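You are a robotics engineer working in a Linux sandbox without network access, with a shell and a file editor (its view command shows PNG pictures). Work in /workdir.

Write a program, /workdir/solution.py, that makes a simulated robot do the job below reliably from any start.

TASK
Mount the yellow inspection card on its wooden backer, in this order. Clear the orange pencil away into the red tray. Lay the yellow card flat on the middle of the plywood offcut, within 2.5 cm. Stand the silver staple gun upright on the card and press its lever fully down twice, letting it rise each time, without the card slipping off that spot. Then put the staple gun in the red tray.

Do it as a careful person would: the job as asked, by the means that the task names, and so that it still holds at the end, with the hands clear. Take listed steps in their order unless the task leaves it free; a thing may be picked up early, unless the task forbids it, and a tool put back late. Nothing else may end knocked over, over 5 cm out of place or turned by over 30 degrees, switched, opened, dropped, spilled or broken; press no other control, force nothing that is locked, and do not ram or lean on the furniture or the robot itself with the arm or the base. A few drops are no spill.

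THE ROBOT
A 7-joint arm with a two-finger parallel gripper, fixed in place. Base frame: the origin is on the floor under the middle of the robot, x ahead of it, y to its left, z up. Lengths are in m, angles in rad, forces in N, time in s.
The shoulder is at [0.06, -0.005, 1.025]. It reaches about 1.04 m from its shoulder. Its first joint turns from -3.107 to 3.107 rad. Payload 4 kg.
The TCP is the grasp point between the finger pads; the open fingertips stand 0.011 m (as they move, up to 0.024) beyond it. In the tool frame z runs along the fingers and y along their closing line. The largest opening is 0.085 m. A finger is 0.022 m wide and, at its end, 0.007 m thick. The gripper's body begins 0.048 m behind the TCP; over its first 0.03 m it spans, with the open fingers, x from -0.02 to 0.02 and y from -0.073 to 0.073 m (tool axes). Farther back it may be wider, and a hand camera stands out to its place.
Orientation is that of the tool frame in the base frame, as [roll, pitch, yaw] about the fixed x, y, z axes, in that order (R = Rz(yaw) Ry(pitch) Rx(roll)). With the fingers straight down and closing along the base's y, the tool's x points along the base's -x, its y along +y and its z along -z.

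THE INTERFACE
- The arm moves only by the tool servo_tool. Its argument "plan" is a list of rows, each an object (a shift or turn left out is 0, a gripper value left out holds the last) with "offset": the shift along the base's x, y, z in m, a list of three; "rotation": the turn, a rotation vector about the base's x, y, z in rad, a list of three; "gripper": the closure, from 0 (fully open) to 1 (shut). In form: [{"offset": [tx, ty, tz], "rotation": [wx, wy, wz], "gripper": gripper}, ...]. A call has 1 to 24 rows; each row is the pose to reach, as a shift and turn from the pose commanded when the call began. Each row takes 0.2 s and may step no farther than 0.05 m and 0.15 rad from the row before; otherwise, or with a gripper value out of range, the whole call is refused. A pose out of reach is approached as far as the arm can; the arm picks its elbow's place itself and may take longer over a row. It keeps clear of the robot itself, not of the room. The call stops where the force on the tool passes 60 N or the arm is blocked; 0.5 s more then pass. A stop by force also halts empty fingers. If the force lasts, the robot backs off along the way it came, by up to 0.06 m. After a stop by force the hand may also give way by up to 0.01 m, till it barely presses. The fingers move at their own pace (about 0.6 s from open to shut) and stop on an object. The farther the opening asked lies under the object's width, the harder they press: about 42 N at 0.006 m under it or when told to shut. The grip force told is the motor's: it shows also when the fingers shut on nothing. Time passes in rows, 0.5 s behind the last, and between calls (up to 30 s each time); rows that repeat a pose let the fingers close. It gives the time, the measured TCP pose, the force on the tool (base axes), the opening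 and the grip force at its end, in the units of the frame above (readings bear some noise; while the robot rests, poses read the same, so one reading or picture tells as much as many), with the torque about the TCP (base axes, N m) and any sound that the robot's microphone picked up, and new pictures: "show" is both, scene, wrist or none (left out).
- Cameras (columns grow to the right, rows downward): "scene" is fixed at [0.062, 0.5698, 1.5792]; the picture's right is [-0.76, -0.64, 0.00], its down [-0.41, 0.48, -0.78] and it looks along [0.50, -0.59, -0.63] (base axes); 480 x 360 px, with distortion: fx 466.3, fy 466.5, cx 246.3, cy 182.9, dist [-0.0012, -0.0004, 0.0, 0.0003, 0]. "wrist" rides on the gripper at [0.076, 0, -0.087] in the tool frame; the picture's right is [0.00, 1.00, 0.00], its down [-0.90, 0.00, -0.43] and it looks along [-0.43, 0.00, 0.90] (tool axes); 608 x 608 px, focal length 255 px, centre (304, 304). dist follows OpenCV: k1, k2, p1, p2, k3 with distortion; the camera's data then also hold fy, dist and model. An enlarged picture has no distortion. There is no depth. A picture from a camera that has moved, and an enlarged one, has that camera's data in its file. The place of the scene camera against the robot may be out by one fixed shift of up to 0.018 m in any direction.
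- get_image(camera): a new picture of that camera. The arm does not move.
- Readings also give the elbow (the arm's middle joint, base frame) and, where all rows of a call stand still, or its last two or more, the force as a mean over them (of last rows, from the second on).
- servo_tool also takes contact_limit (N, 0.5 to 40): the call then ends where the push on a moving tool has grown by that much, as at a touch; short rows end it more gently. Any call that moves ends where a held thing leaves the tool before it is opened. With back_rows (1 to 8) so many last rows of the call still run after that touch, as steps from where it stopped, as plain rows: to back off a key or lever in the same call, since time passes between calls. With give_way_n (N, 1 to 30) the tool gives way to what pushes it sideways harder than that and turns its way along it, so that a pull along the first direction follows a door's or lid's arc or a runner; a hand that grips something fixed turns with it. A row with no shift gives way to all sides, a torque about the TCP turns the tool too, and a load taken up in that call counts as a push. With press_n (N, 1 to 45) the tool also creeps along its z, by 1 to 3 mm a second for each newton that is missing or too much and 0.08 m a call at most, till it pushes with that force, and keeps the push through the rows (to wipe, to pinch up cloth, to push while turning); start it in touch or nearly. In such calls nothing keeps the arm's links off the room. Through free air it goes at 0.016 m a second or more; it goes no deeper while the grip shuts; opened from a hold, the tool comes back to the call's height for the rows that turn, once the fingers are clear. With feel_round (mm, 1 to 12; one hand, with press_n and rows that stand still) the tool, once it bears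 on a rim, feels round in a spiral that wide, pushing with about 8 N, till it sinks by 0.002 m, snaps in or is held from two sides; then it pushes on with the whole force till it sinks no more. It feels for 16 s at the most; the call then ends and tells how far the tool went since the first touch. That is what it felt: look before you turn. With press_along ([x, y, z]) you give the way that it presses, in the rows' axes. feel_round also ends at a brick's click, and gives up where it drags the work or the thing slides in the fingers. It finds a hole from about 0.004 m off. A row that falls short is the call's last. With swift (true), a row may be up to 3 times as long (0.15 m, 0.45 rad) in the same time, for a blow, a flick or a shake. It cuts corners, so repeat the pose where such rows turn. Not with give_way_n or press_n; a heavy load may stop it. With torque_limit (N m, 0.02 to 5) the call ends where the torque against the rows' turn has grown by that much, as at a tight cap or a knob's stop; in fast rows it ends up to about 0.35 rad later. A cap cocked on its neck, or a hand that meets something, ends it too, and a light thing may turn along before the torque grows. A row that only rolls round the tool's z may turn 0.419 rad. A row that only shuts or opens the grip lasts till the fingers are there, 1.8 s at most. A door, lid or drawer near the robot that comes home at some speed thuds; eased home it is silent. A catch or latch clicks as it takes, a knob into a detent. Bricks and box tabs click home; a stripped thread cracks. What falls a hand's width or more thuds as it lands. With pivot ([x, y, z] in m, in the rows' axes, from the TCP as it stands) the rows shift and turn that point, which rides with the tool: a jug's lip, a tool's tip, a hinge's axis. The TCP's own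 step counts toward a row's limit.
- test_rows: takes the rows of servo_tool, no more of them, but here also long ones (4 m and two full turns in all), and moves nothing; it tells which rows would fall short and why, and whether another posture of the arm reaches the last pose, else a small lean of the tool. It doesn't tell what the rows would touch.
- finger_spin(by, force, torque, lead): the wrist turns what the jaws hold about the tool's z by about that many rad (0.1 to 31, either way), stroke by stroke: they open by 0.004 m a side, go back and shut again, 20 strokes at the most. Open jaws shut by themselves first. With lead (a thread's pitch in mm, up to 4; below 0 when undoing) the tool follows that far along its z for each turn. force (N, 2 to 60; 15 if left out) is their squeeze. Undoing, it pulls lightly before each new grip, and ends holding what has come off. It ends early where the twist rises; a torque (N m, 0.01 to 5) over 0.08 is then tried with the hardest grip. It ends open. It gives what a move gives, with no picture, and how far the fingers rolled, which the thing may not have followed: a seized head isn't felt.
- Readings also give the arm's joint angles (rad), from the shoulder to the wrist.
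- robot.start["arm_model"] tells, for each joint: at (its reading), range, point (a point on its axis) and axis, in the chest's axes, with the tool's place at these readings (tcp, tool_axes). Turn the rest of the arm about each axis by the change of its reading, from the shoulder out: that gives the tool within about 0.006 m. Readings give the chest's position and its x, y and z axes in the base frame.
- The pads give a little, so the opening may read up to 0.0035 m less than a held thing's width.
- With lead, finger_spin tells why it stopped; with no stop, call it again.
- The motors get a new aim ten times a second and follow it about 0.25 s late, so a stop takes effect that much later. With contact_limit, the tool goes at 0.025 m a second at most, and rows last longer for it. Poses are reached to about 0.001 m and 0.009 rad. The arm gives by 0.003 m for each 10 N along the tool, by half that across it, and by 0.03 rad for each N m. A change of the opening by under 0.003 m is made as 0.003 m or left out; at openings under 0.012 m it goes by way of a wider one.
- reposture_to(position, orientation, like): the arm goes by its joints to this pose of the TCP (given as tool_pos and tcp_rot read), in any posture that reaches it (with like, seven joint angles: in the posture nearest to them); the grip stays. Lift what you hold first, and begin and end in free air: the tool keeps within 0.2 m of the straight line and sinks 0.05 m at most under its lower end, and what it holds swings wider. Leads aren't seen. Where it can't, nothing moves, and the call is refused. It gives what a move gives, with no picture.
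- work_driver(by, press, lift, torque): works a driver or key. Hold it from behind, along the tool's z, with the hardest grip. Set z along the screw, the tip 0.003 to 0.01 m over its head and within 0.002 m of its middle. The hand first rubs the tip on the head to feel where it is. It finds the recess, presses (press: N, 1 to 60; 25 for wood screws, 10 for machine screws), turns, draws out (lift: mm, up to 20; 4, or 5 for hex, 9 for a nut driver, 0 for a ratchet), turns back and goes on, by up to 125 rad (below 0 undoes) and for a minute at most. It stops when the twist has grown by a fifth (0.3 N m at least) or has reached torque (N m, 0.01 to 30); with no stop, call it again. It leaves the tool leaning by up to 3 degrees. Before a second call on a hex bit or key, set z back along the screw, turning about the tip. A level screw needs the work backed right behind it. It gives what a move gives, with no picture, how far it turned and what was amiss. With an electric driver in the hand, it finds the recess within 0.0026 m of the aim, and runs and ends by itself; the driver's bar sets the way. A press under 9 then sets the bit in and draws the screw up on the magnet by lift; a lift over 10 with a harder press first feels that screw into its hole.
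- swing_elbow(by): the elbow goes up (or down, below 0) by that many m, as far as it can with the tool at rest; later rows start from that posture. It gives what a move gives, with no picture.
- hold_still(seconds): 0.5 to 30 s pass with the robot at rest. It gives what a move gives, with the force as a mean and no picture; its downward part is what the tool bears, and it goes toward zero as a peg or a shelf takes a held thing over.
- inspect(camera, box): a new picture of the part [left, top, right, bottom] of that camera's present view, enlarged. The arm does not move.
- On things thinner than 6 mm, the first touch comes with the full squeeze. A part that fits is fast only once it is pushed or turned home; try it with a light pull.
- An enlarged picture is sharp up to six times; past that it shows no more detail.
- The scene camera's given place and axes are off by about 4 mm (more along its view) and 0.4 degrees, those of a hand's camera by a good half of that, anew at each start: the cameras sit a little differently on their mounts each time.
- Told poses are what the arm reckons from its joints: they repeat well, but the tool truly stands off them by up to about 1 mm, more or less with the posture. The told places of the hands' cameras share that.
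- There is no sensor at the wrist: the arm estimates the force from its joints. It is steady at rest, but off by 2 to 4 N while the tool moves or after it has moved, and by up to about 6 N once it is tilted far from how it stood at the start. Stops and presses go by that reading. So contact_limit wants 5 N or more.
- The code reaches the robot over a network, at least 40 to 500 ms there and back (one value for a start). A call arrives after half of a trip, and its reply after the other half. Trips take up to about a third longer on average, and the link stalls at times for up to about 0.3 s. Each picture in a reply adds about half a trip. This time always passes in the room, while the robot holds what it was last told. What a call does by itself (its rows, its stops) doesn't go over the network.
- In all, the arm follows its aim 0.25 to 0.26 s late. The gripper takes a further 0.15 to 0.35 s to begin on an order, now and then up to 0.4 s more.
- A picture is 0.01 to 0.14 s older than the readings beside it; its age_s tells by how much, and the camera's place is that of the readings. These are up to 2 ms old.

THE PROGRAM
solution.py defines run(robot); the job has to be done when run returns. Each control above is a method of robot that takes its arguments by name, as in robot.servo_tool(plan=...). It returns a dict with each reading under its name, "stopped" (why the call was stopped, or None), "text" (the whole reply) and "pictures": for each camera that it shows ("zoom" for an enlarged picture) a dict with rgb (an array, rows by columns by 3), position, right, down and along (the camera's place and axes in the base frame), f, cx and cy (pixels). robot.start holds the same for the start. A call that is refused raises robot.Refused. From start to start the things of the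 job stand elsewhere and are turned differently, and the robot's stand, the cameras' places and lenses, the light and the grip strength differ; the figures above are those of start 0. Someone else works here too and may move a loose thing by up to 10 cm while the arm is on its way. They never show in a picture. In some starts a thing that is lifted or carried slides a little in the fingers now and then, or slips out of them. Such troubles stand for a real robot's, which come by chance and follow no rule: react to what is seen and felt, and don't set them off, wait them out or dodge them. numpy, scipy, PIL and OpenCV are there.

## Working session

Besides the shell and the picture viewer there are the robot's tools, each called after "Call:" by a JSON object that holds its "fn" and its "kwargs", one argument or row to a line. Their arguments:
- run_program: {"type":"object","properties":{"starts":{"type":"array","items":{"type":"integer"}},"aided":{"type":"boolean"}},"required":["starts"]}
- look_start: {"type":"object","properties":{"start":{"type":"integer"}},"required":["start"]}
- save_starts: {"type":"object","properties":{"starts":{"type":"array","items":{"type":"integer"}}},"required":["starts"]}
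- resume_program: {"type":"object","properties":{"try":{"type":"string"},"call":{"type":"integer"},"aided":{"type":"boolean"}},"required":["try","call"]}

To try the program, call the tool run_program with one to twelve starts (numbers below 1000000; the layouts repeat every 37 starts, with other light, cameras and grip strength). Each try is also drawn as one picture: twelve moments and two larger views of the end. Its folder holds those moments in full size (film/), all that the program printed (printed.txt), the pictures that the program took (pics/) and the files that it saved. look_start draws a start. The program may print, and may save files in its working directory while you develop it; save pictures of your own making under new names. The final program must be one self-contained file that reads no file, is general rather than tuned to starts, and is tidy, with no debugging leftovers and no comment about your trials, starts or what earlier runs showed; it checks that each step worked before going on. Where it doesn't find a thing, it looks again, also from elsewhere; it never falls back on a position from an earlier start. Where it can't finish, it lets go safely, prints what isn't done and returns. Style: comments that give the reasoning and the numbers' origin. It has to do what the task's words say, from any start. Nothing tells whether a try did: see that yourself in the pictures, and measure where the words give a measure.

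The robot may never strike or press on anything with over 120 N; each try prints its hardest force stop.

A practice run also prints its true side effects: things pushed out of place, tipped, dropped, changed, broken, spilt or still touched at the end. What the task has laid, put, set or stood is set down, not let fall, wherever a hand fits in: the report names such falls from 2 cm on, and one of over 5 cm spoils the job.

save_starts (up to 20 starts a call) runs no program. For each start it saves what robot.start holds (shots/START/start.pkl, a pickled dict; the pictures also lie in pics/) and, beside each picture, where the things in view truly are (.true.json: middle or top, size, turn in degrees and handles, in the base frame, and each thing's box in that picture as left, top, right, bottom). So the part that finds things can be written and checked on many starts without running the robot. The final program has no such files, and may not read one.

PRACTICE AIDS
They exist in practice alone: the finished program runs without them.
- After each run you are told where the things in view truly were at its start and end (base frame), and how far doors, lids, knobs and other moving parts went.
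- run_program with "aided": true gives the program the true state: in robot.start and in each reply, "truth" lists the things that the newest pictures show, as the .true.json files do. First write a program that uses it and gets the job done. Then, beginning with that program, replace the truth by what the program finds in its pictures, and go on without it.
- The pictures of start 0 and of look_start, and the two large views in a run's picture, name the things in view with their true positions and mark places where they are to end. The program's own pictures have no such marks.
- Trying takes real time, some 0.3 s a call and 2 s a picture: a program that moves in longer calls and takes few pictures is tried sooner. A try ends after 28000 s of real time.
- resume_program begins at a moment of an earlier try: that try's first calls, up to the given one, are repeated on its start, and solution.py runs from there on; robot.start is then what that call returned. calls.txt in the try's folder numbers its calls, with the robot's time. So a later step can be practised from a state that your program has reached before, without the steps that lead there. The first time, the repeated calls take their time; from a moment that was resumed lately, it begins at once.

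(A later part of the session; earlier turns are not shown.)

```bash
cd /workdir; cat src/e_job.py
```

```text
# ------------------------------------------------------------------ the job

Option = namedtuple("Option", "cost gap poses extra", defaults=[None])

# A thing in the hand: where it was taken, with which pose and opening, and its
# points in the tool's axes.
Held = namedtuple("Held", "name place grip opening load")

# A grip on the card: its Place turned to head away from the held side, half its size
# that way, how far the fingertips reach in, the tool's pose and the card's points in it.
Pinch = namedtuple("Pinch", "facing half depth grip load")

# Something to do: the part of the job that it serves, the things that it hangs on,
# the action, and how often it may be tried.
Step = namedtuple("Step", "part things action tries")

PARTS = ["putting the pencil in the tray", "laying the card on the plywood",
         "standing the staple gun on the card", "pressing its lever twice",
         "putting the staple gun in the tray"]


class Setback(Exception):
    """One attempt went wrong; the step looks again and starts over."""


class NoRoom(Setback):
    """No safe plan was found; nothing has moved."""


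# What the jaws may read when shut on each thing: 14, 3 and 33 to 42 mm, with room to spare.
GRIP_WIDTHS = {"pencil": (0.006, 0.02), "card": (0.0015, 0.006), "gun": (0.02, 0.05)}


def ranked(options, what, least_gap=LEAST_GAP):
    """The usable options, the cheapest first."""
    usable = [option for option in options if option.gap > least_gap]
    if not usable:
        raise NoRoom(f"no room to {what}")
    return sorted(usable, key=lambda option: option.cost)


def carried(pose, old, new):
    """The tool pose that has a thing at new, if this pose holds it at old."""
    return Pose(new.to_base(old.to_local(pose.p)), about(UP, new.yaw - old.yaw) @ pose.R)


def taken_along(place, old, new):
    """Where a thing is, seen from above, that went with the tool from pose old to pose new."""
    turn = Rotation.from_matrix(new.R @ old.R.T).as_rotvec()[2]
    x, y, _ = new.p + about(UP, turn) @ (place.point - old.p)
    return Place(x, y, place.z, place.yaw + turn)


def in_hand(pose, points):
    return (points - pose.p) @ pose.R


def with_load(opening, load):
    return np.vstack([hand_balls(opening), np.c_[load, np.zeros(len(load))]])


class Job:
    """The steps of the job. A plan_... method lists ways to do a step and moves nothing."""

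    def __init__(self, robot):
        self.arm = Arm(robot)
        self.room = Room()
        self.planner = Planner(self.arm, self.room)
        self.eyes = Eyes(robot, self.room, self.arm.shoulder)
        self.things = self.room.things    # all but the one in the hand
        self.held = None
        self.located = None, set()        # the last close look: the arm's pose and what it showed
        self.cramped = 0                  # how often in a row no plan had room
        self.presses = 0
        self.part = 0                     # which of the PARTS is being worked on

    # -------------------------------------------------------------- moving and looking

    def go(self, poses, step=0.025):
        if not self.arm.follow(poses, step):
            self.planner.bumps.append(self.arm.pose)
            raise Setback("the arm was stopped")

    def creep(self, poses, step=0.005):
        """Go where nothing should be in the way, but stop at the first touch."""
        for pose in poses:
            if self.arm.feel(pose, step):
                self.planner.bumps.append(self.arm.pose)
                raise Setback("the hand met something")

    def reach(self, options, skip=()):
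        """Go to the first pose of the best option that a free route leads to."""
        arm = self.arm
        load = self.held.load if self.held else None
        blocked = []
        for option in options:
            goal = option.poses[0]
            if np.linalg.norm(goal.p - arm.pose.p) < 0.001 and arm.pose.angle_to(goal) < 0.01:
                return option
            posture = arm.posture(goal)
            if len(blocked) < 5 and all(np.abs(posture - q).max() > 0.4 for q in blocked):
                poses = self.planner.route(goal, arm.opening, load, skip)
                if poses:
                    leg = 4 if self.held else len(poses)    # the hold is checked every 8 cm
                    for first in range(0, len(poses), leg):
                        self.go(poses[first:first + leg])
                        self.check_hold()
                    return option
                blocked.append(posture)
        raise NoRoom("no free way")

    def travel(self, goal, skip=()):
        self.reach([Option(0, 0, [goal])], skip)

    def open_jaws(self):
        """Open jaws hide the least of the picture."""
        if not self.held and self.arm.opening < OPEN - 0.003:
            self.arm.grip(OPEN)

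    def look(self, *names):
        """Those of these things that are seen from here."""
        self.open_jaws()
        return self.eyes.look(*names, held=self.load_points() if self.held else None)

    def hover_over(self, name, plan):
        """Go to the first pose of an option of plan(place), and see that the thing is there."""
        for _ in range(4):
            before = self.things[name]
            self.reach(plan(before))
            if not self.look(name):
                self.locate(name)
            elif before.matches(self.things[name]):
                return self.reach(plan(self.things[name]))
        raise Setback(f"the {name} does not stay put")

    def viewpoints(self, target, rays):
        """Free poses that put the camera at one of target + rays, the earlier the better.

        The fingers point about at the target, which then shows well above them.
        """
        balls, gauge = hand_balls(OPEN), self.room.gauge()
        outward = self.arm.bearing(target)
        options = []
        for rank, ray in enumerate(rays):
            tip = np.cross(UP, ray)
            aim = about(tip / (np.linalg.norm(tip) + 1e-9), np.arctan2(np.linalg.norm(tip), ray[2]))
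            for side in np.arange(12) * np.pi / 6:
                R = aim @ about(UP, outward + side) @ downward(0, -0.1)
                pose = Pose(target + ray - R @ CAMERA, R)
                cost, gap = self.planner.rate([pose], balls, gauge)
                cost += 2 * self.planner.effort(pose) + 0.08 * rank
                options.append(Option(cost, gap, [pose]))
        return ranked(options, "look", self.planner.COMFORT / 2)    # a look is not worth a risk

    def go_above(self, target, distance):
        """Bring the camera this far above a point, or to a slant if there is no room."""
        inward = -heading(self.arm.bearing(target))
        rays = [scale * distance * (np.cos(slant) * UP + np.sin(slant) * inward)
                for slant in (0.0, 0.3, 0.6) for scale in (1, 0.85, 1.2)]
        self.reach(self.viewpoints(target, rays))

    def locate(self, name, *others):
        """Look at a thing from close above, and search for it if it is not there.

        The other things are measured too, as far as that picture shows them.
        """
        for _ in range(3):
            if self.located[0] is self.arm.pose and name in self.located[1]:
                return
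            before = self.things[name]
            # From here it fills a third of the picture's width, and the fingers clear it.
            self.go_above(before.point, {"tray": 0.40, "gun": 0.36}.get(name, 0.30))
            found = self.look(name, *others)
            if name not in found:
                self.survey()
            elif flat_distance(before, self.things[name]) < 0.05:
                self.located = self.arm.pose, found
                return
        raise GiveUp(f"the {name} cannot be found")

    def look_round(self, name):
        """Pictures from new sides show more of the air round a thing to be empty."""
        target = self.things[name].point + 0.1 * UP
        for azimuth in self.planner.random.uniform(0, 2 * np.pi) + np.arange(5) * 0.4 * np.pi:
            rays = [distance * (np.cos(slant) * UP + np.sin(slant) * heading(azimuth))
                    for slant in (0.6, 0.35) for distance in (0.35, 0.42, 0.28)]
            with suppress(NoRoom):
                self.reach(self.viewpoints(target, rays))
                self.look()

    def survey(self):
        """Search the whole bench for all the things and for whatever else stands on it.

        The first pictures are taken as high and as near the robot as the hand starts,
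        which is safe before anything is known.
        """
        arm, room = self.arm, self.room
        self.open_jaws()
        for azimuths, lean in (((-0.6, 0.0, 0.6), -0.5), ((-0.9, -0.3, 0.3, 0.9), -0.65)):
            views = []
            for azimuth in sorted(azimuths, reverse=bool(arm.pose.p[1] > 0)):
                pose = Pose(arm.shoulder + 0.37 * heading(azimuth) + 0.25 * UP,
                            downward(azimuth, lean))
                if room.edge is None:
                    arm.reposture(pose)
                else:
                    self.travel(pose)
                views.append(self.eyes.snap())
            missing = self.eyes.search(views)
            if not missing:
                break
        if room.edge is None or len(self.things) < len(SIZES):
            raise GiveUp(f"the {' and the '.join(missing)} cannot be found")
        # Pictures from the front and from high above show how far the other things reach.
        # The camera's places count from the bench's front edge, free end and top.
        inward = -np.sign(room.end)
        target = room.edge.to_base([-0.25, room.end + 0.43 * inward, 0.05])
        for out, along, height in ((0.03, 0.36, 0.36), (0.0, 0.47, 0.48), (-0.08, 0.32, 0.48),
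                                   (-0.34, 0.28, 0.48)):
            cameras = room.edge.to_base([[out, room.end + (along - nearer) * inward, height - lower]
                                         for nearer, lower in grid([0, 0.04, 0.08], [0, 0.04])])
            with suppress(NoRoom):
                self.reach(self.viewpoints(target, cameras - target))
                self.look()

    # -------------------------------------------------------------- holding things

    def take(self, name, points):
        """Shut the jaws on a thing that has these points."""
        arm = self.arm
        arm.grip(0.0)
        if not GRIP_WIDTHS[name][0] < arm.opening < GRIP_WIDTHS[name][1]:
            raise Setback(f"the jaws shut to {arm.opening * 1000:.0f} mm, which is not the {name}")
        place = self.things.pop(name)
        load = in_hand(arm.pose, place.to_base(points))
        self.held = Held(name, place, arm.pose, arm.opening, load)

    def load_points(self):
        return self.arm.pose.p + self.held.load @ self.arm.pose.R.T

    def holding(self):
        return self.held is not None and self.arm.opening > GRIP_WIDTHS[self.held.name][0]

    def check_hold(self):
        """Whatever was taken has to be in the fingers still, the gun by its frame.

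        The jaws read over 33 mm on the gun's frame, and about 32 mm on its lever.
        """
        held = self.held
        if held and not self.holding():
            raise Setback(f"the {held.name} slipped out of the fingers")
        if held and held.name == "gun" and self.arm.opening < min(held.opening - 0.0005, 0.0328):
            raise Setback("the gun slid down in the fingers")

    def let_go(self, opening):
        """Open the jaws; what they held is now expected under them."""
        if self.held:
            name, place, grip = self.held[:3]
            place = taken_along(place, grip, self.arm.pose)
            self.things[name] = place._replace(z=self.eyes.level_under(name, place.point))
            self.held = None
        self.arm.grip(opening)

    def carry(self, plan, target):
        """Take the load to the first pose of an option of plan(), and look at the target again."""
        for _ in range(3):
            before = self.things[target]
            self.check_hold()
            self.reach(plan())
            self.look(target)
            if before.matches(self.things[target]):
                break
        return self.reach(plan())

    def put_back(self):
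        """Return what is held to where it was taken, or else set it down right here."""
        arm, held = self.arm, self.held
        sag = 0.05 if held.name == "gun" else 0.0    # it hangs this much lower by its lever
        self.held = held._replace(opening=arm.opening, load=held.load - sag * UP @ arm.pose.R)
        with suppress(Setback):
            self.go([arm.pose.raised(sag)], 0.01)
            self.travel(held.grip.raised(sag + 0.025), ("tray's inside",))
        arm.servo([[0, 0, 0]])
        if self.holding():
            lowest = self.load_points()[:, 2].min() + sag
            arm.feel(arm.pose.raised(self.room.top - lowest - 0.01), 0.003)

    def back_off(self):
        """After a setback: set down what is held, let go, and draw the fingers clear."""
        arm = self.arm
        arm.servo([[0, 0, 0]])
        if self.holding():
            self.put_back()
        self.let_go(min(OPEN, arm.opening + 0.03))
        if self.room.edge is not None and arm.pose.p[2] < self.room.top + 0.19:
            here, back = arm.pose, arm.pose.moved(-0.05 * arm.pose.R[:, 2])
            balls = hand_balls(arm.opening)
            gauge = self.room.gauge(("bench", "card", "tray's inside"))
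            ways = [[here, back, back.raised(0.05)], [here, here.raised(0.1)], [here, back]]
            rating, way = min(((self.planner.rate(way, balls, gauge), way) for way in ways),
                              key=lambda rated: rated[0].cost)
            if rating.gap > min(LEAST_GAP, self.planner.rate([here], balls, gauge).gap - 0.004):
                arm.follow(way, 0.015)

    def plan_set_down(self, level, load, rise):
        """Poses above and at a spot. A load that must tilt to get there touches sooner."""
        down = self.arm.reaching(level)
        sooner = (load @ level.R[2]).min() - (load @ down.R[2]).min()
        return [self.arm.reaching(down.raised(sooner + rise)), down.raised(sooner)], sooner

    def set_down(self, pose):
        """Lower what is held till it is felt to rest.

        It may have slid down in the fingers, or turn in them when one end touches.
        """
        self.creep([pose.raised(0.02)])
        if not self.arm.feel(pose.raised(-0.06)):
            raise Setback("nothing was felt underneath")
        self.check_hold()

    # -------------------------------------------------------------- the pencil

    def in_tray(self, name):
        """Whether the thing rests on the tray's floor, both ends inside its rim."""
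        place, half = self.things[name], SIZES[name][0] / 2
        ends = place.to_base([[-half, 0, 0], [half, 0, 0]])
        return self.room.over("tray", ends) and place.z < self.room.top + 0.01

    def plan_pencil_grip(self, pencil):
        """Across the pencil, near its middle. The hand leans if the tray is far away."""
< truncated lines 331-571 >
...   cost, gap = self.planner.rate(poses, *hand)
            arrival = self.planner.rate(poses[:2], *loaded)
            skew = abs(wrapped(turn + (pinch.half < CARD[0] / 2) * np.pi / 2, np.pi))
            cost += 0.5 * arrival.cost + 1.5 * skew + 2 * tilt + 0.3 * joint_travel.max()
            options.append(Option(cost, min(gap, arrival.gap + LEAST_GAP), poses, flat))
        return ranked(options, "lay the card")

    def plan_card_carry(self, card):
        """The grips at the edge, rated also by how well they let the card be laid."""
        options = []
        for option in self.plan_card_grip(card)[:8]:
            with suppress(NoRoom):
                lay = self.plan_card_lay(option.extra)[0]
                options.append(option._replace(cost=option.cost + lay.cost))
        return ranked(options, "carry the card")

    def card_at_edge(self):
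        """Whether the card stands out far enough, at a spot where the hand gets at it."""
        card = self.things["card"]
        if abs(self.room.inside_edge(card.point) - self.EDGE_MARGIN) > 0.006:
            return False
        spot = self.plan_card_spot(card)
        return flat_distance(card, spot) < 0.025 and abs(card.yaw - spot.yaw) < 0.1

    def check_edge(self):
        """Look down on the bench's edge beside the card, each time from a little elsewhere."""
        edge = self.room.edge
        along = edge.to_local(self.things["card"].point)[1]
        self.go_above(edge.to_base([-0.03, self.planner.random.normal(along, 0.04), 0]), 0.3)
        self.eyes.measure_edge(self.eyes.snap())

    def slide_card_to_edge(self):
        self.drag_card(self.plan_card_spot)

    def centre_card(self):
        def middle(card):
            return self.things["plywood"].shifted(up=PLYWOOD[2])._replace(yaw=card.yaw)
        self.drag_card(middle)

    def move_card(self):
        """Take the card by its faces where it stands out, and lay it on the plywood."""
        arm = self.arm
        _, _, poses, pinch = self.reach(self.plan_card_carry(self.things["card"]))
        arm.grip(0.03)
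        self.go(poses[1:3])
        self.creep([pinch.grip], 0.004)
        self.go([pinch.grip])
        self.take("card", outline(CARD) + 0.002 * UP)
        self.go([pinch.grip.raised(0.03)], 0.01)
        _, _, poses, flat = self.reach(self.plan_card_lay(pinch))
        self.go([poses[1]], 0.006)
        card = self.held.place
        self.let_go(0.03)
        self.things["card"] = flat.shifted(turn=card.yaw - pinch.facing.yaw)
        self.go([poses[2]], 0.004)
        self.go([poses[3]], 0.005)
        self.go([poses[4]])

    # -------------------------------------------------------------- the staple gun

    GUN_SETBACK = 0.018   # the gun stands this far back, which brings its nose onto the card

    # The hand's lean towards the nose, and the camera's side: 0 is the nose's. The lever
    # rises towards the tail, so a hand that leans that way must keep its camera off it.
    GUN_GRIPS = np.vstack([grid([0.0, 0.1, 0.25, 0.4, 0.55], [0, np.pi]),
                           grid([-0.12, -0.25, -0.35], [0])])

    @staticmethod
    def gun_grip(gun, lean, side):
        """On the frame's top bar, astride the lever, with the palm 5 mm or more above it."""
        R = about(heading(gun.yaw + np.pi / 2), lean) @ downward(gun.yaw + side)
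        return Pose(gun.to_base([0.01, 0, 0.075 + 0.032 * max(-lean, 0)]) - 0.013 * R[:, 2], R)

    def gun_entries(self, gun, lean, side):
        """Ways in to a grip: from above, or from the nose, to which the lever slopes down."""
        grip, nose = self.gun_grip(gun, lean, side), heading(gun.yaw)
        return [[grip.raised(0.095), grip],
                [grip.moved(0.045 * nose + 0.085 * UP), grip],
                [grip.moved(0.10 * nose + 0.07 * UP), grip.moved(0.03 * nose + 0.005 * UP), grip]]

    def plan_gun_entry(self, gun, lean, side):
        """The best way in to a grip. The reach may tilt the hand by 0.2 rad at the most."""
        gauge = self.room.gauge(("gun", "bench", "card", "plywood", "tray's inside"))
        options = []
        for i, poses in enumerate(self.gun_entries(gun, lean, side)):
            poses = [self.arm.reaching(pose) for pose in poses]
            cost, gap = self.planner.rate(poses, hand_balls(0.07), gauge)
            tilt = poses[-1].angle_to(self.gun_grip(gun, lean, side))
            options.append(Option(cost + 0.1 * i + 10 * tilt, gap if tilt < 0.21 else -1, poses))
        return min(options, key=lambda option: option.cost)

    def spots_on_card(self):
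        """Along the plywood, either way round, so that the whole sole is backed."""
        card, plywood = self.things["card"], self.things["plywood"]
        for turn in (0, np.pi):
            middle = Place(card.x, card.y, plywood.z + PLYWOOD[2] + CARD[2], plywood.yaw + turn)
            yield 0.0, middle.shifted(-self.GUN_SETBACK)

    def spots_in_tray(self):
        """Upright along the tray, beside the pencil."""
        tray = self.things["tray"]
        pencil = self.things["pencil"].to_base(outline(PENCIL, 0.02))
        spots = grid([0, -0.012, 0.012], np.linspace(-0.04, 0.04, 9), [0, np.pi])
        for along, across, turn in spots:
            spot = tray.shifted(along, across, TRAY_FLOOR[2], turn)
            gap = np.abs(spot.to_local(pencil)[:, 1]).min() - 0.025    # from the 50 mm wide foot
            yield 100 * max(0.018 - gap, 0) + 12 * abs(along) + 4 * abs(across), spot

    def spots_aside(self):
        """Free places on the bench, more than a card's width behind its edge."""
        room = self.room
        gauge = room.gauge(("gun", "bench"))
        steps = np.arange(0, 0.3, 0.025)
        for back, along, turn in grid(0.2 + steps, 0.07 + steps, [0, np.pi]):
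            spot = room.edge.shifted(-back, room.end - np.sign(room.end) * along, turn=turn)
            gap = gauge(spot.to_base(GUN_POINTS) + 0.005 * UP).min()
            yield 200 * max(0.02 - gap, 0) + 10 * max(0.08 - gap, 0), spot

    def plan_gun_drop(self, lean, side, spots, rise):
        """With this grip: down from rise above each of the best spots(), and out again."""
        gauge = self.room.gauge(("gun", "bench", "card", "plywood", "pencil", "tray's inside"))
        options = []
        for cost, spot in sorted(spots(), key=lambda item: item[0])[:24]:
            leave = self.plan_gun_entry(spot, lean, side)
            level = self.gun_grip(spot, lean, side)
            load = in_hand(level, spot.to_base(GUN_POINTS))
            poses, _ = self.plan_set_down(level, load, rise)
            lower = self.planner.rate(poses, with_load(0.035, load), gauge)
            options.append(Option(cost + leave.cost + lower.cost, min(leave.gap, lower.gap),
                                  poses + leave.poses[-2::-1], spot))
        return options

    def plan_gun_grip(self, gun, spots, rise):
        """The grip that suits both where the gun stands and where it has to go."""
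        options = []
        for lean, side in self.GUN_GRIPS:
            take = self.plan_gun_entry(gun, lean, side)
            for drop in self.plan_gun_drop(lean, side, spots, rise):
                turn = np.abs(self.arm.posture(take.poses[-1]) - self.arm.posture(drop.poses[1]))[6]
                cost = take.cost + drop.cost + 0.25 * turn + self.planner.effort(take.poses[0])
                cost += 0.5 * abs(lean - 0.2) + 1.5 * max(-lean, 0)
                options.append(Option(cost, min(take.gap, drop.gap), take.poses, (lean, side)))
        return ranked(options, "move the staple gun")

    def move_gun(self, target, spots, rise):
        """Take the gun to one of spots(), which depend on the place of the thing target."""
        option = self.hover_over("gun", lambda gun: self.plan_gun_grip(gun, spots, rise))
        self.arm.follow(option.poses[:1], opening=0.07)
        self.creep(option.poses[1:])
        self.take("gun", GUN_POINTS)
        self.go([self.arm.reaching(self.held.grip.raised(0.02))], 0.006)

        def drops():
            options = [drop._replace(cost=drop.cost + 5 * self.planner.effort(drop.poses[0]))
                       for drop in self.plan_gun_drop(*option.extra, spots, rise)]
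            return ranked(options, "set the gun down")
        poses = self.carry(drops, target).poses
        self.set_down(poses[1])
        self.let_go(0.07)
        self.go(poses[2:], 0.015)

    def stand_gun_on_card(self):
        self.move_gun("card", self.spots_on_card, 0.025)

    def stand_gun_aside(self):
        self.move_gun("card", self.spots_aside, 0.025)

    def put_gun_away(self):
        self.move_gun("tray", self.spots_in_tray, TRAY[2] + 0.015)

    def gun_on_card(self):
        """Whether the gun stands on the card's middle, so that the plywood backs the push."""
        gun, card, plywood = (self.things[name] for name in ("gun", "card", "plywood"))
        along, across, _ = gun.to_local(card.point)
        return (abs(along - self.GUN_SETBACK) < 0.014 and abs(across) < 0.015
                and abs(wrapped(gun.yaw - plywood.yaw, np.pi)) < 0.2)

    def plan_press(self, gun):
        """Shut fingertips on the lever, 35 mm behind the gun's middle.

        Farther back the push would fall behind the card and lift the nose.
        """
        gauge = self.room.gauge(("gun",))
        top = np.interp(-0.035 - 0.011, *np.transpose([LEVER_REAR, LEVER_FRONT]))
        options = []
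        for side in (0, np.pi):
            touch = Pose(gun.to_base([-0.035, 0, top + fingertip(0)]), downward(gun.yaw + side))
            poses = [touch.raised(0.04), touch, touch.raised(-0.035)]
            cost, gap = self.planner.rate(poses, hand_balls(0), gauge)
            options.append(Option(cost + self.planner.effort(touch) + 0.1 * side, gap, poses))
        return ranked(options, "press the lever")

    def press_lever(self):
        """Push the lever to its stop and let it up again."""
        arm = self.arm
        hover, touch, _ = self.hover_over("gun", self.plan_press).poses
        gun = self.things["gun"]
        arm.follow([hover], opening=0.0)
        self.go([touch.raised(0.012)])
        if not arm.feel(touch.raised(-0.012), springy=True):
            raise Setback("the lever is not up where it was seen")
        first = arm.pose.p[2]
        # The fingers follow the lever's arc, 4 mm backwards over its 33 mm stroke.
        # The arm gives way under the load, so it takes more than 33 mm of rows.
        stroke = -UP - 0.07 * heading(gun.yaw)
        arm.servo([0.005 * i * stroke for i in range(1, 7)])
        # It fires at about 30 N. It is at its stop once more push brings no more way.
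        for _ in range(12):
            height, push = arm.pose.p[2], arm.force[2]
            arm.servo([0.002 * stroke, 0.004 * stroke])
            at_stop = height - arm.pose.p[2] < 0.0007 and arm.force[2] > push + 2
            if at_stop or arm.stopped or arm.force[2] > 48:
                break
        depth = first - arm.pose.p[2]
        arm.servo([0.003 * i * -stroke for i in range(1, 21)])    # eased up, lest it snap back
        self.go([hover])
        if not at_stop or depth < 0.028:
            raise Setback("the lever did not reach its stop")
        self.presses += 1

    # -------------------------------------------------------------- the order of it

    def next_step(self):
        """The first thing left to do, by all that was seen so far; None at the end."""
        if not self.in_tray("pencil"):
            return Step(0, ("tray", "pencil"), self.move_pencil, 6)
        # The task allows 25 mm and the camera errs by up to 6 mm. A card is laid to
        # within 10 mm, which leaves it 9 mm to shift under the gun.
        gun_there = self.room.over("plywood", self.things["gun"].point)
        if self.card_offset() > (0.019 if gun_there or self.presses else 0.010):
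            # If the card twice finds no room, the gun is all that may be moved to make some.
            if gun_there or self.cramped % 3 == 2:
                return Step(1, ("card", "gun"), self.stand_gun_aside, 3)
            if self.card_on_plywood():
                return Step(1, ("plywood", "card"), self.centre_card, 8)
            if not self.eyes.edge_sure:    # a wrong edge would send the card to the floor
                return Step(1, ("card",), self.check_edge, 6)
            if not self.card_at_edge():
                return Step(1, ("card",), self.slide_card_to_edge, 12)
            return Step(1, ("plywood", "card"), self.move_card, 6)
        if self.presses < 2:
            if not self.gun_on_card():
                return Step(2, ("card", "gun"), self.stand_gun_on_card, 6)
            return Step(3, ("gun",), self.press_lever, 8)
        if not self.in_tray("gun"):
            return Step(4, ("tray", "gun"), self.put_gun_away, 6)
        return None

    def review(self, names):
        """Look at each of these things, and at what it lies on or what lies on it."""
        partners = {"tray": ["pencil"], "card": ["plywood"], "plywood": ["card"], "gun": ["card"]}
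        for name in names:
            near = [other for other in partners.get(name, [])
                    if flat_distance(self.things[name], self.things[other]) < 0.1]
            self.locate(name, *near)

    def run(self):
        """Look, act if the step is still due, look at what came of it; and so on.

        An undisturbed job takes about ten rounds; the limits only end a hopeless one.
        """
        tries, unchecked = Counter(), ()
        for _ in range(60):
            try:
                if len(self.things) < len(SIZES):
                    self.survey()
                if self.cramped and unchecked:
                    self.look_round(unchecked[0])
                self.review(unchecked)
                step, unchecked = self.next_step(), ()
                self.review(step.things if step else ("tray", "gun", "card"))
                if step != self.next_step():
                    continue
                if step is None:
                    return
                self.part, unchecked = step.part, step.things[-1:]
                tries[step] += 1
                if tries[step] > step.tries:
                    break
                step.action()
                self.cramped = 0
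            except (Setback, self.arm.robot.Refused) as setback:
                print(f"Setback: {setback}. Looking again.")
                self.back_off()
                self.cramped += isinstance(setback, NoRoom)
                tries["setbacks"] += 1
                if tries["setbacks"] > 12:
                    break
        raise GiveUp("too many tries went wrong")


def run(robot):
    """Do the job, or else let go safely and tell what is left."""
    job = Job(robot)
    try:
        job.run()
    except (GiveUp, robot.Refused) as reason:
        job.back_off()
        print(f"Stopped, as {reason}. Not done: {'; '.join(PARTS[job.part:])}.")
    else:
        print("Done.")
```

```bash
cd /workdir; sed -n 328,575p src/e_job.py
```

```text
    def plan_pencil_grip(self, pencil):
        """Across the pencil, near its middle. The hand leans if the tray is far away."""
        gauge = self.room.gauge(("pencil", "plywood", "card", "bench"))
        options = []
        for lean, turn in grid([0, 0.3, 0.55], [0, np.pi]):
            for way in (1, -1) if lean else (1,):
                R = about(heading(pencil.yaw + np.pi / 2), way * lean) @ downward(pencil.yaw + turn)
                grip = Pose(pencil.point - lowest_tip(R, 0.045), R)
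                poses = [self.arm.reaching(grip.raised(0.11)), grip]
                cost, gap = self.planner.rate(poses, hand_balls(0.045), gauge)
                with suppress(NoRoom):
                    cost += self.plan_pencil_drop(grip, pencil)[0].cost
                    options.append(Option(cost + self.planner.effort(poses[0]) + lean, gap, poses))
        return ranked(options, "move the pencil")

    def plan_pencil_drop(self, grip, pencil):
        """Along one long wall of the tray, which leaves the middle to the gun."""
        tray = self.things["tray"]
        gauge = self.room.gauge(("pencil", "bench", "tray's inside"))
        load = in_hand(grip, pencil.to_base(outline(PENCIL)))
        options = []
        # The tray's floor leaves the pencil 16 mm at either end, the hand 38 mm to either side.
        spots = grid([0, -0.008, 0.008], [-0.038, 0.038, -0.03, 0.03], [0, np.pi])
        for along, across, turn in spots:
            spot = tray.shifted(along, across, TRAY_FLOOR[2], turn)
            poses, sooner = self.plan_set_down(carried(grip, pencil, spot), load, TRAY[2] + 0.025)
            cost, gap = self.planner.rate(poses, with_load(0.022, load), gauge)
            nearer = flat_distance(tray, self.arm.shoulder) - flat_distance(spot, self.arm.shoulder)
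            cost += self.planner.effort(poses[1]) + 10 * (0.04 - abs(across)) + 50 * sooner
            cost += 12 * nearer    # the side nearer the robot is kept for the gun
            options.append(Option(cost, gap, poses))
        return ranked(options, "put the pencil in the tray")

    def move_pencil(self):
        """Pick the pencil up and lay it in the tray."""
        arm = self.arm
        hover, grip = self.hover_over("pencil", self.plan_pencil_grip).poses
        # The fingertips find what the pencil lies on, then leave room for the
        # 2.5 mm that they stretch while shutting.
        arm.follow([hover], opening=0.045)
        self.creep([grip.raised(0.025)])
        if not arm.feel(grip.raised(-0.025)):
            raise Setback("nothing was felt under the pencil")
        ground = arm.pose.p + lowest_tip(grip.R, 0.045)
        self.things["pencil"] = self.things["pencil"]._replace(z=ground[2] + 0.001)
        arm.servo([0.0035 * UP])
        self.take("pencil", outline(PENCIL))
        self.eyes.felt("pencil", ground)
        pencil, grip = self.held.place, self.held.grip
        self.go([grip.raised(0.025)], 0.01)
        hover, down = self.carry(lambda: self.plan_pencil_drop(grip, pencil), "tray").poses
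        self.set_down(down)
        arm.servo([0.001 * UP])
        self.let_go(0.022)
        self.go([hover])

    # -------------------------------------------------------------- the card

    EDGE_MARGIN = 0.017     # the card's middle stays this far behind the edge, so it can't tip
    LEAST_SUPPORT = 0.012   # half a finger's width; the fingertips press this far from any border
    PRESS_POINTS = grid([0, -0.03, 0.03, -0.058, 0.058], [0, -0.015, 0.015, -0.038, 0.038],
                        [CARD[2]])

    def card_offset(self):
        return flat_distance(self.things["card"], self.things["plywood"])

    def backing(self, points):
        return self.room.inside("plywood", points)

    def card_on_plywood(self):
        """Whether enough of the card lies or leans on the plywood to be drawn over it."""
        points = self.things["card"].to_base(self.PRESS_POINTS)
        return self.backing(points).max() > self.LEAST_SUPPORT

    def plan_card_grip(self, card):
        """Level fingers round the middle of a side that stands out over the bench's edge.

        The arm only reaches there with the hand at a slant to the edge.
        """
        room = self.room
        gauge = room.gauge(("card", "bench"))
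        border = card.to_base(outline(CARD))
        options = []
        for quarter in range(4):
            facing, half = card.shifted(turn=quarter * np.pi / 2), CARD[quarter % 2] / 2
            middle = facing.to_base([-half, 0, CARD[2] / 2])
            for slant in np.radians([0, 15, 30, 38, 45, 52, 58, -15, -30, -38, -45, -52, -58]):
                direction = room.edge.yaw + np.pi + slant
                skew = abs(wrapped(direction - facing.yaw))
                if skew > np.radians(60):
                    continue
                # The 22 mm wide tips stop 5 mm short of the bench, and the card stays
                # out of the knuckles, which are 48 mm back and 25 mm to either side.
                free = -room.inside_edge(middle) - 0.005 - 0.011 * abs(np.sin(slant))
                depth = min(free / np.cos(slant), 0.025, 0.048 - 0.025 * np.tan(skew))
                if depth < 0.01:
                    continue
                ahead = heading(direction)
                for roll in (-1, 1):
                    # 2 mm high: better to lift the card than to bend it over the edge.
                    grip = Pose(middle + (depth - fingertip(0)) * ahead + 0.002 * UP,
                                sideways(direction, roll))
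                    before = grip.moved(-0.035 * ahead + 0.035 * heading(room.edge.yaw))
                    poses = [before.raised(0.05), before, grip.moved(-0.035 * ahead), grip]
                    cost, gap = self.planner.rate(poses, hand_balls(0.03, fingers=False), gauge)
                    cost += 40 * max(0.022 - depth, 0) + 0.3 * skew
                    pinch = Pinch(facing, half, depth, grip, in_hand(grip, border))
                    # The drawers' outline has nothing to spare, so 2 mm must stay free.
                    options.append(Option(cost, gap + LEAST_GAP - 0.002, poses, pinch))
        return ranked(options, "take the card")

    def plan_card_spot(self, card):
        """Where on the edge the card can be slid to and best be taken from.

        A card that lies askew may have to be turned square to the edge on the way.
        """
        room = self.room
        gauge = room.gauge(("card", "bench"))
        out = (room.inside_edge(card.point) - self.EDGE_MARGIN) * heading(room.edge.yaw)
        askew = wrapped(room.edge.yaw - card.yaw, np.pi / 2)
        options = []
        for shift, turn in grid([0, -0.02, 0.02, -0.05, 0.05, -0.09, 0.09, -0.14, 0.14],
                                [0, askew] if abs(askew) > 0.1 else [0]):
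            slide = out + shift * heading(room.edge.yaw + np.pi / 2)
            spot = Place(*(card.point + slide)[:2], room.top, card.yaw + turn)
            swept = spot.to_base(outline(CARD)) - np.linspace(0, 0.8, 6)[:, None, None] * slide
            try:
                cost = self.plan_card_grip(spot)[0].cost + self.plan_drag(card, spot)[0].cost
            except NoRoom:
                continue
            tight = np.maximum(0.012 - gauge(swept + 0.004 * UP), 0)
            cost += 4 * abs(shift) + abs(turn) + 60 * tight.max() + 600 * tight.mean()
            options.append(Option(cost, 0, [], spot))
        return ranked(options, "slide the card to the edge")[0].extra

    def plan_drag(self, card, goal):
        """Shut fingertips on the card, on a part that stays supported, and the way to go.

        If no part is supported all the way, a part of the way will do for now.
        """
        gauge = self.room.gauge(("card", "plywood", "bench"))
        support = self.backing if goal.z > self.room.top + PLYWOOD[2] / 2 else self.room.inside_edge
        card = card._replace(z=goal.z)
        drags = []
        for local, point in zip(self.PRESS_POINTS, card.to_base(self.PRESS_POINTS)):
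            for share in (1, 0.7, 0.4):
                stage = Place(*np.add(card, share * np.subtract(goal, card)))
                least = support(np.array([point, stage.to_base(local)])).min()
                if least > self.LEAST_SUPPORT:
                    cost = 3 * (flat_distance(point, card) + 1 - share) + 20 * max(0.025 - least, 0)
                    drags.append((cost, point, stage))
                    break
        options = []
        for drag_cost, point, stage in sorted(drags, key=lambda drag: drag[0])[:15]:
            # Far out, the hand only reaches down if its wrist leans back towards the robot.
            outward = self.arm.bearing(point)
            for side, lean in grid(np.arange(4) * np.pi / 2, [0, 0.3, 0.55]):
                R = about(heading(outward - np.pi / 2), lean) @ downward(outward + side)
                press = Pose(point - lowest_tip(R, 0), R)
                end = carried(press, card, stage)
                poses = [press.raised(0.09), press, end, end.raised(0.09)]
                cost, gap = self.planner.rate(poses, hand_balls(0), gauge)
                arrival = self.planner.rate(poses[:1], hand_balls(OPEN), gauge)
                cost += drag_cost + 0.5 * arrival.cost + self.planner.effort(press) + lean
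                options.append(Option(cost, min(gap, arrival.gap), poses))
        return ranked(options, "slide the card")

    def drag_card(self, goal_for):
        """Slide the card to goal_for(card). The fingers leave it straight up, come what may."""
        arm, self.presses = self.arm, 0
        hover, press, end, above = self.hover_over(
            "card", lambda card: self.plan_drag(card, goal_for(card))).poses
        arm.follow([hover], opening=0.0)
        self.creep([press.raised(0.025)])
        try:
            self.touch_card(press)
            self.slide(press, end)
        finally:
            arm.servo([0.004 * i * UP for i in range(1, 6)])
        self.go([above])

    def touch_card(self, press):
        """Bring the fingertips down on the card, which is expected at the pose press."""
        arm, card = self.arm, self.things["card"]
        # A card that leans on the plywood lies up to 18 mm higher than a flat one.
        if not arm.feel(press.raised(-0.015)) or arm.pose.p[2] > press.p[2] + 0.02:
            raise Setback("the fingers did not come down on the card")
        tip = arm.pose.p + lowest_tip(arm.pose.R, 0)
        # Had the card been moved at the last moment, the slide could push it off the bench.
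        if not self.card_on_plywood():
            self.eyes.look("card", held=tip[None])
            if not card.matches(self.things["card"]):
                raise Setback("the card was moved")
        self.eyes.felt("card", tip - CARD[2] * UP)

    def slide(self, press, end):
        """Press on the card and take it along, 5 mm or 0.04 rad a row, then rest for two rows."""
        arm = self.arm
        # The rubber tips grip better than wood does, so 6 N on the card is enough.
        press_down = dict(press_n=6, press_along=[0, 0, -1])
        arm.servo(np.zeros((3, 3)), **press_down)
        shift = (end.p - arm.pose.p) * [1, 1, 0]
        turn = Rotation.from_matrix(end.R @ press.R.T).as_rotvec()
        count = int(np.clip(max(np.linalg.norm(shift) / 0.005, abs(turn[2]) / 0.04), 1, 21))
        shares = np.minimum(np.arange(1, count + 3) / count, 1)[:, None]
        arm.servo(shares * shift, shares * turn, **press_down)
        self.things["card"] = taken_along(self.things["card"], press, arm.pose)

    def plan_card_lay(self, pinch):
        """Rest the card's far side on the plywood, lower its near side, slip out from under it.

        The knuckles keep the hand from coming down level, so the card is hinged on its
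        far side. Once the jaws are open its near side rides on the lower pad, which at
        48 degrees is steep enough to slide out from under it rather than drag it along.
        """
        plywood = self.things["plywood"]
        jaws, low = 0.03, -np.sign(pinch.grip.R[2, 1])
        # Card and fingers may come down to the wood; the rest of the hand may not.
        hand = hand_balls(jaws, fingers=False), self.room.gauge(("card", "plywood"))
        loaded = with_load(jaws, pinch.load), self.room.gauge(("card", "plywood", "bench"))
        contact = np.array([0, low * jaws / 2, fingertip(jaws) - pinch.depth])
        tip = grid([-0.011, 0.011], [low * (jaws / 2 + 0.007)], [fingertip(jaws)])
        options = []
        for turn, tilt in np.radians(grid(np.arange(0, 360, 7.5), [22, 28, 35, 43, 52])):
            # The middle of the hinge stays 20 mm inside the plywood, or the card would roll.
            across = pinch.half * np.sin(turn)
            shift = np.sign(across) * np.clip(abs(across) - 0.02, 0, abs(across) / 2)
            flat = plywood.shifted(0, -shift, PLYWOOD[2], turn)
            level = carried(pinch.grip.raised(-0.002), pinch.facing, flat)
            hinge, axis = flat.to_base([pinch.half, 0, 0]), heading(flat.yaw + np.pi / 2)
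            R = about(axis, tilt)
            touch = Pose(hinge + 0.001 * UP + R @ (level.p - hinge), R @ level.R)
            joint_travel = np.abs(self.arm.posture(touch) - self.arm.posture(pinch.grip))
            if joint_travel[4] > 1.6:    # the wrist would have to flip over on the way
                continue
            steep = about(axis, max(np.radians(48), tilt + 0.15)) @ level.R
            height = 0.002 + ((contact - tip) @ steep.T)[:, 2].max()
            span = np.sqrt(4 * pinch.half ** 2 - height ** 2)
            side = flat.to_base([pinch.half - span, 0, height])
            lowered = Pose(side - steep @ contact, steep)
            out = lowered.moved(-0.035 * heading(flat.yaw))
            poses = [touch.raised(0.025), touch, lowered, out, out.raised(0.05)]
            cost, gap = self.planner.rate(poses, *hand)
            arrival = self.planner.rate(poses[:2], *loaded)
            skew = abs(wrapped(turn + (pinch.half < CARD[0] / 2) * np.pi / 2, np.pi))
            cost += 0.5 * arrival.cost + 1.5 * skew + 2 * tilt + 0.3 * joint_travel.max()
            options.append(Option(cost, min(gap, arrival.gap + LEAST_GAP), poses, flat))
```

```bash
cd /workdir; cat src/a_head.py src/b_arm.py
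```

```text
"""Mount the yellow inspection card on its plywood backer.

The pencil goes into the tray. The card is wider than the jaws open, so it is slid
over the bench's edge, taken by its faces and laid on the plywood. The staple gun
is stood on it, fired twice and put in the tray.

Every place comes from the wrist camera (an outline of known size is fitted to the
pictures) and every height is confirmed by touch. Each step is a loop: look, act,
look again. That also covers things that were moved meanwhile or that slipped.
Units are m, rad and N; places are in the robot's base frame.
"""
from collections import Counter, namedtuple
from contextlib import suppress

import cv2
import numpy as np
from scipy import ndimage, optimize
from scipy.spatial.transform import Rotation

UP = np.array([0.0, 0.0, 1.0])

# Measured sizes of the things: length, width, height.
PENCIL = (0.204, 0.014, 0.008)    # its 154 mm orange part, and room for the point at either end
CARD = (0.140, 0.100, 0.003)
PLYWOOD = (0.243, 0.080, 0.018)
TRAY = (0.269, 0.189, 0.060)
TRAY_FLOOR = (0.236, 0.156, 0.004)
GUN = (0.180, 0.030, 0.100)
SIZES = {"pencil": PENCIL, "card": CARD, "plywood": PLYWOOD, "tray": TRAY, "gun": GUN}

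# The gun in its own axes (u towards the nose, h up from its sole).
LEVER_FRONT = (0.070, 0.110)      # (u, h) of the two ends of the raised lever's top
LEVER_REAR = (-0.089, 0.144)
GUN_BLOCKS = [                    # u from, u to, half width, h to
    (-0.090, 0.090, 0.015, 0.100),    # frame
    (-0.080, -0.020, 0.025, 0.008),   # rubber foot
    (0.020, 0.072, 0.015, 0.122),     # the sloping lever, as three steps
    (-0.030, 0.020, 0.015, 0.133),
    (-0.090, -0.030, 0.015, 0.144)]

OPEN = 0.085                      # the largest opening of the jaws


class GiveUp(Exception):
    """The job cannot be carried on; the message says why."""


# ------------------------------------------------------------------ geometry

def heading(angle):
    return np.array([np.cos(angle), np.sin(angle), 0.0])


def about(axis, angle):
    return Rotation.from_rotvec(np.asarray(axis, float) * angle).as_matrix()


def wrapped(angle, period=2 * np.pi):
    return (angle + period / 2) % period - period / 2


def flat_distance(a, b):
    return float(np.hypot(a[0] - b[0], a[1] - b[1]))


def grid(*axes):
    """All combinations of the given coordinates, one point per row."""
    return np.stack(np.meshgrid(*axes, indexing="ij"), -1).reshape(-1, len(axes))


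class Place(namedtuple("Place", "x y z yaw")):
    """Where a thing rests: the middle of its underside and the way its length points."""

    @property
    def point(self):
        return np.array(self[:3])

    def to_base(self, local):
        return np.asarray(local, float) @ about(UP, self.yaw).T + self.point

    def to_local(self, points):
        return (np.asarray(points, float) - self.point) @ about(UP, self.yaw)

    def shifted(self, along=0.0, across=0.0, up=0.0, turn=0.0):
        return Place(*self.to_base([along, across, up]), self.yaw + turn)

    def matches(self, other):
        """Whether two sightings agree within twice the camera's error of up to 6 mm."""
        return flat_distance(self, other) < 0.012 and abs(wrapped(self.yaw - other.yaw)) < 0.15


class Pose(namedtuple("Pose", "p R")):
    """The TCP's position and the tool's axes (the columns of R)."""

    def moved(self, shift):
        return Pose(self.p + shift, self.R)

    def raised(self, height):
        return self.moved(UP * height)

    def angle_to(self, other):
        return Rotation.from_matrix(other.R @ self.R.T).magnitude()


def downward(camera_side, lean=0.0):
    """Fingers down and the camera (tool x) towards the heading camera_side.

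    A positive lean tips the wrist towards the camera's side.
    """
    return about(UP, camera_side) @ about([0, 1, 0], lean) @ np.diag([1.0, -1.0, -1.0])


def sideways(direction, roll):
    """Level fingers along a heading, one above the other.

    roll is +1 or -1: the camera is then on the left or on the right.
    """
    return about(UP, direction) @ np.array([[0, 0, 1], [roll, 0, 0], [0, roll, 0]], float)


def between(a, b, step, turn):
    """Evenly spaced poses after a up to b, as arrays of positions and axes."""
    rotation = Rotation.from_matrix(b.R @ a.R.T).as_rotvec()
    count = max(1, np.linalg.norm(b.p - a.p) / step, np.linalg.norm(rotation) / turn)
    t = np.linspace(0, 1, int(np.ceil(count)) + 1)[1:, None]
    return a.p + t * (b.p - a.p), Rotation.from_rotvec(t * rotation).as_matrix() @ a.R


def fingertip(opening):
    """How far the fingertips stand beyond the TCP.

    They swing on 57.5 mm links, from 11 mm (open) to 24 mm (shut).
    """
    return np.sqrt(0.0575 ** 2 - (opening / 2 - 0.0057) ** 2) - 0.033


def lowest_tip(R, opening):
    """From the TCP to the middle of the fingertips' lowest edge, for a tool with the axes R."""
    half = np.array([0.011, opening / 2 + 0.007])
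    return R @ [*(-half * np.clip(R[2, :2] * 20, -1, 1)), fingertip(opening)]


def hand_balls(opening, fingers=True):
    """Balls (x, y, z, radius in the tool's axes) that cover the hand and the wrist.

    Fingers, knuckles and camera follow the robot's data; the rest is measured in pictures.
    """
    tip, pad = fingertip(opening), opening / 2
    balls = [(0, 0, -0.105, 0.040), (0, 0, -0.145, 0.045), (0, 0, -0.19, 0.045),
             (0, 0, -0.23, 0.045), (0, 0, -0.27, 0.045), (0, 0, -0.309, 0.047),
             (0.086, 0, -0.102, 0.024),                     # the camera
             (-0.038, 0, -0.100, 0.021)]                    # the box opposite it
    for side in (-1, 1):
        balls.append((0.064, side * 0.028, -0.152, 0.026))  # the white module
        for x in (-0.007, 0.007):
            balls += [(x, side * (0.050 + 0.08 * opening), -0.070 - 0.2 * opening, 0.012),
                      (x, side * (0.035 + 0.33 * opening), -0.050 - 0.15 * opening, 0.011),
                      (x, side * (pad + 0.020), tip - 0.051, 0.011)]
            if fingers:
                balls += [(x, side * (pad + 0.0065), tip - 0.022, 0.007),
                          (x, side * (pad + 0.0035), tip - 0.004, 0.004)]
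    return np.array(balls)


def outline(size, spacing=0.025):
    """Points round the underside of a block of this size, in its own axes."""
    xs, ys = (np.linspace(-s / 2, s / 2, int(np.ceil(s / spacing)) + 1) for s in size[:2])
    return np.vstack([grid(xs, ys[[0, -1]], [0.0]), grid(xs[[0, -1]], ys[1:-1], [0.0])])


GUN_POINTS = np.vstack([
    outline(GUN, 0.03),                               # sole
    outline(GUN, 0.03) + [0, 0, 0.07],                # top bar
    grid([-0.08, -0.02], [-0.025, 0.025], [0]),       # rubber foot
    grid([0.09], [-0.015, 0.015], [0.1]),             # top of the nose
    grid([-0.09], [-0.015, 0.015], [0.144])])         # end of the lever


# ------------------------------------------------------------------ the arm

class Arm:
    """The robot's calls, its newest readings and its postures."""

    def __init__(self, robot):
        self.robot = robot
        self.read(robot.start)
        model = robot.start["arm_model"]
        joints = np.array(model["point"])
        self.shoulder = np.array(robot.start["chest position"]) + [*joints[0, :2], joints[1, 2]]
        self.upper_arm = np.linalg.norm(joints[3] - joints[1])
        self.forearm = np.linalg.norm(joints[5] - joints[3])
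        self.hand = np.linalg.norm(np.array(model["tcp"]) - joints[5])
        # Plans stay 0.1 rad inside the joints' ranges, and 0.3 rad away from a
        # stretched elbow or wrist, where small tool moves need large joint moves.
        self.low, self.high = np.array(model["range"]).T + [[0.1], [-0.1]]
        self.low[[3, 5]] = 0.3

    def read(self, reply):
        """Keep the readings of a reply."""
        self.pose = Pose(np.array(reply["tool_pos"]),
                         Rotation.from_euler("xyz", reply["tcp_rot"]).as_matrix())
        self.joints = np.array(reply["joint angles"])
        self.elbow = np.array(reply["elbow"])
        self.opening = reply["gripper_width"]
        self.force = np.array(reply["wrist_force"])
        self.stopped = reply["stopped"]

    def bearing(self, point):
        return np.arctan2(*(point - self.shoulder)[1::-1])

    def postures(self, p, R):
        """Joint angles, elbows and wrists for tool poses, with the elbow straight up.

        The joints turn about z, y, -z, y, -z, y, -z of the stretched arm. Their
        offsets of about a centimetre are left out: this only serves for planning.
        """
        wrist = p - self.hand * R[:, :, 2]
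        x, y, z = (wrist - self.shoulder).T
        a, b = self.upper_arm, self.forearm
        bend = (x * x + y * y + z * z - a * a - b * b) / (2 * a * b)
        q = np.zeros((len(p), 7))
        q[:, 0] = np.arctan2(y, x)
        q[:, 3] = np.arccos(np.clip(bend, -1, 1)) - np.maximum(bend - 1, 0)
        q[:, 1] = (np.arctan2(np.hypot(x, y), z)
                   - np.arctan2(b * np.sin(q[:, 3]), a + b * np.cos(q[:, 3])))
        upper = Rotation.from_euler("ZY", q[:, :2]).as_matrix()
        lower = Rotation.from_euler("ZY", np.c_[q[:, 0], q[:, 1] + q[:, 3]]).as_matrix()
        rest = lower.transpose(0, 2, 1) @ R * [-1, -1, 1]
        q[:, 4] = -np.arctan2(rest[:, 1, 2], rest[:, 0, 2])
        q[:, 5] = np.arccos(np.clip(rest[:, 2, 2], -1, 1))
        q[:, 6] = -np.arctan2(rest[:, 2, 1], -rest[:, 2, 0])
        return q, self.shoulder + a * upper[:, :, 2], wrist

    def posture(self, pose):
        return self.postures(pose.p[None], pose.R[None])[0][0]

    def reaching(self, pose):
        """The pose with its wrist leant back towards the robot as far as the reach requires."""
        axis = heading(self.bearing(pose.p) - np.pi / 2)
        stretch = abs(self.upper_arm + self.forearm * np.exp(1j * (self.low[3] + 0.1)))
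        for lean in np.arange(0, 0.6, 0.02):
            R = about(axis, lean) @ pose.R
            if np.linalg.norm(pose.p - self.hand * R[:, 2] - self.shoulder) < stretch:
                break
        return Pose(pose.p, R)

    def reposture(self, pose):
        """Go to a pose by the joints, into the posture that the plans assume."""
        try:
            self.read(self.robot.reposture_to(
                position=pose.p.tolist(),
                orientation=Rotation.from_matrix(pose.R).as_euler("xyz").tolist(),
                like=self.posture(pose).tolist()))
        except self.robot.Refused:
            return False
        return not self.stopped

    def raise_elbow(self):
        """The servo lets the elbow drift sideways; the plans have it straight up."""
        wanted = self.postures(self.pose.p[None], self.pose.R[None])[1][0]
        if np.linalg.norm(wanted - self.elbow) > 0.06:
            rise = max(wanted[2] - self.elbow[2], 0) + 0.01
            with suppress(self.robot.Refused):
                self.read(self.robot.swing_elbow(by=float(rise)))

    def servo(self, shifts, rotations=None, opening=None, **options):
        """One servo_tool call; the rows count from the present commanded pose."""
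        plan = [{"offset": [float(v) for v in shift]} for shift in shifts]
        for i, row in enumerate(plan):
            if rotations is not None:
                row["rotation"] = [float(v) for v in rotations[i]]
            if opening is not None:
                row["gripper"] = float(np.clip(1 - opening / OPEN, 0, 1))
        self.read(self.robot.servo_tool(plan=plan, **options))
        return not self.stopped

    def follow(self, poses, step=0.025, **options):
        """Go through these poses in straight legs, 12 rows a call. False if stopped.

        A row may step 0.05 m and 0.15 rad; half that shift cuts corners less.
        """
        legs = [between(a, b, step, 0.14) for a, b in zip([self.pose] + poses, poses)]
        p, R = (np.concatenate(part) for part in zip(*legs))
        for first in range(0, len(p), 12):
            start, rows = self.pose, slice(first, first + 12)
            if not self.servo(p[rows] - start.p,
                              Rotation.from_matrix(R[rows] @ start.R.T).as_rotvec(), **options):
                return False
            aim = Pose(p[rows][-1], R[rows][-1])
            if np.linalg.norm(self.pose.p - aim.p) > 0.008 or self.pose.angle_to(aim) > 0.05:
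                # The servo chose an elbow that ran a joint into its end.
                if "contact_limit" in options or not self.reposture(aim):
                    return False
            elif step > 0.02:
                self.raise_elbow()
        return True

    def feel(self, goal, step=0.002, springy=False):
        """Creep towards a pose. True if something was touched on the way.

        6 N is just above the force reading's error, and 2 mm a row keeps the push
        that builds up during the arm's 0.25 s lag under about 10 N more. A stop is
        only believed when it comes twice at one place, unless the thing is springy.
        """
        for again in range(6):
            start = self.pose.p
            self.follow([goal], min(step, 0.002) if again else step, contact_limit=6)
            if not self.stopped:
                return False
            if springy or again and np.linalg.norm(self.pose.p - start) < 0.002:
                break
        return True

    def grip(self, opening):
        """Set the opening and wait a second, till the fingers have got there."""
        self.servo(np.zeros((5, 3)), opening=opening)
```

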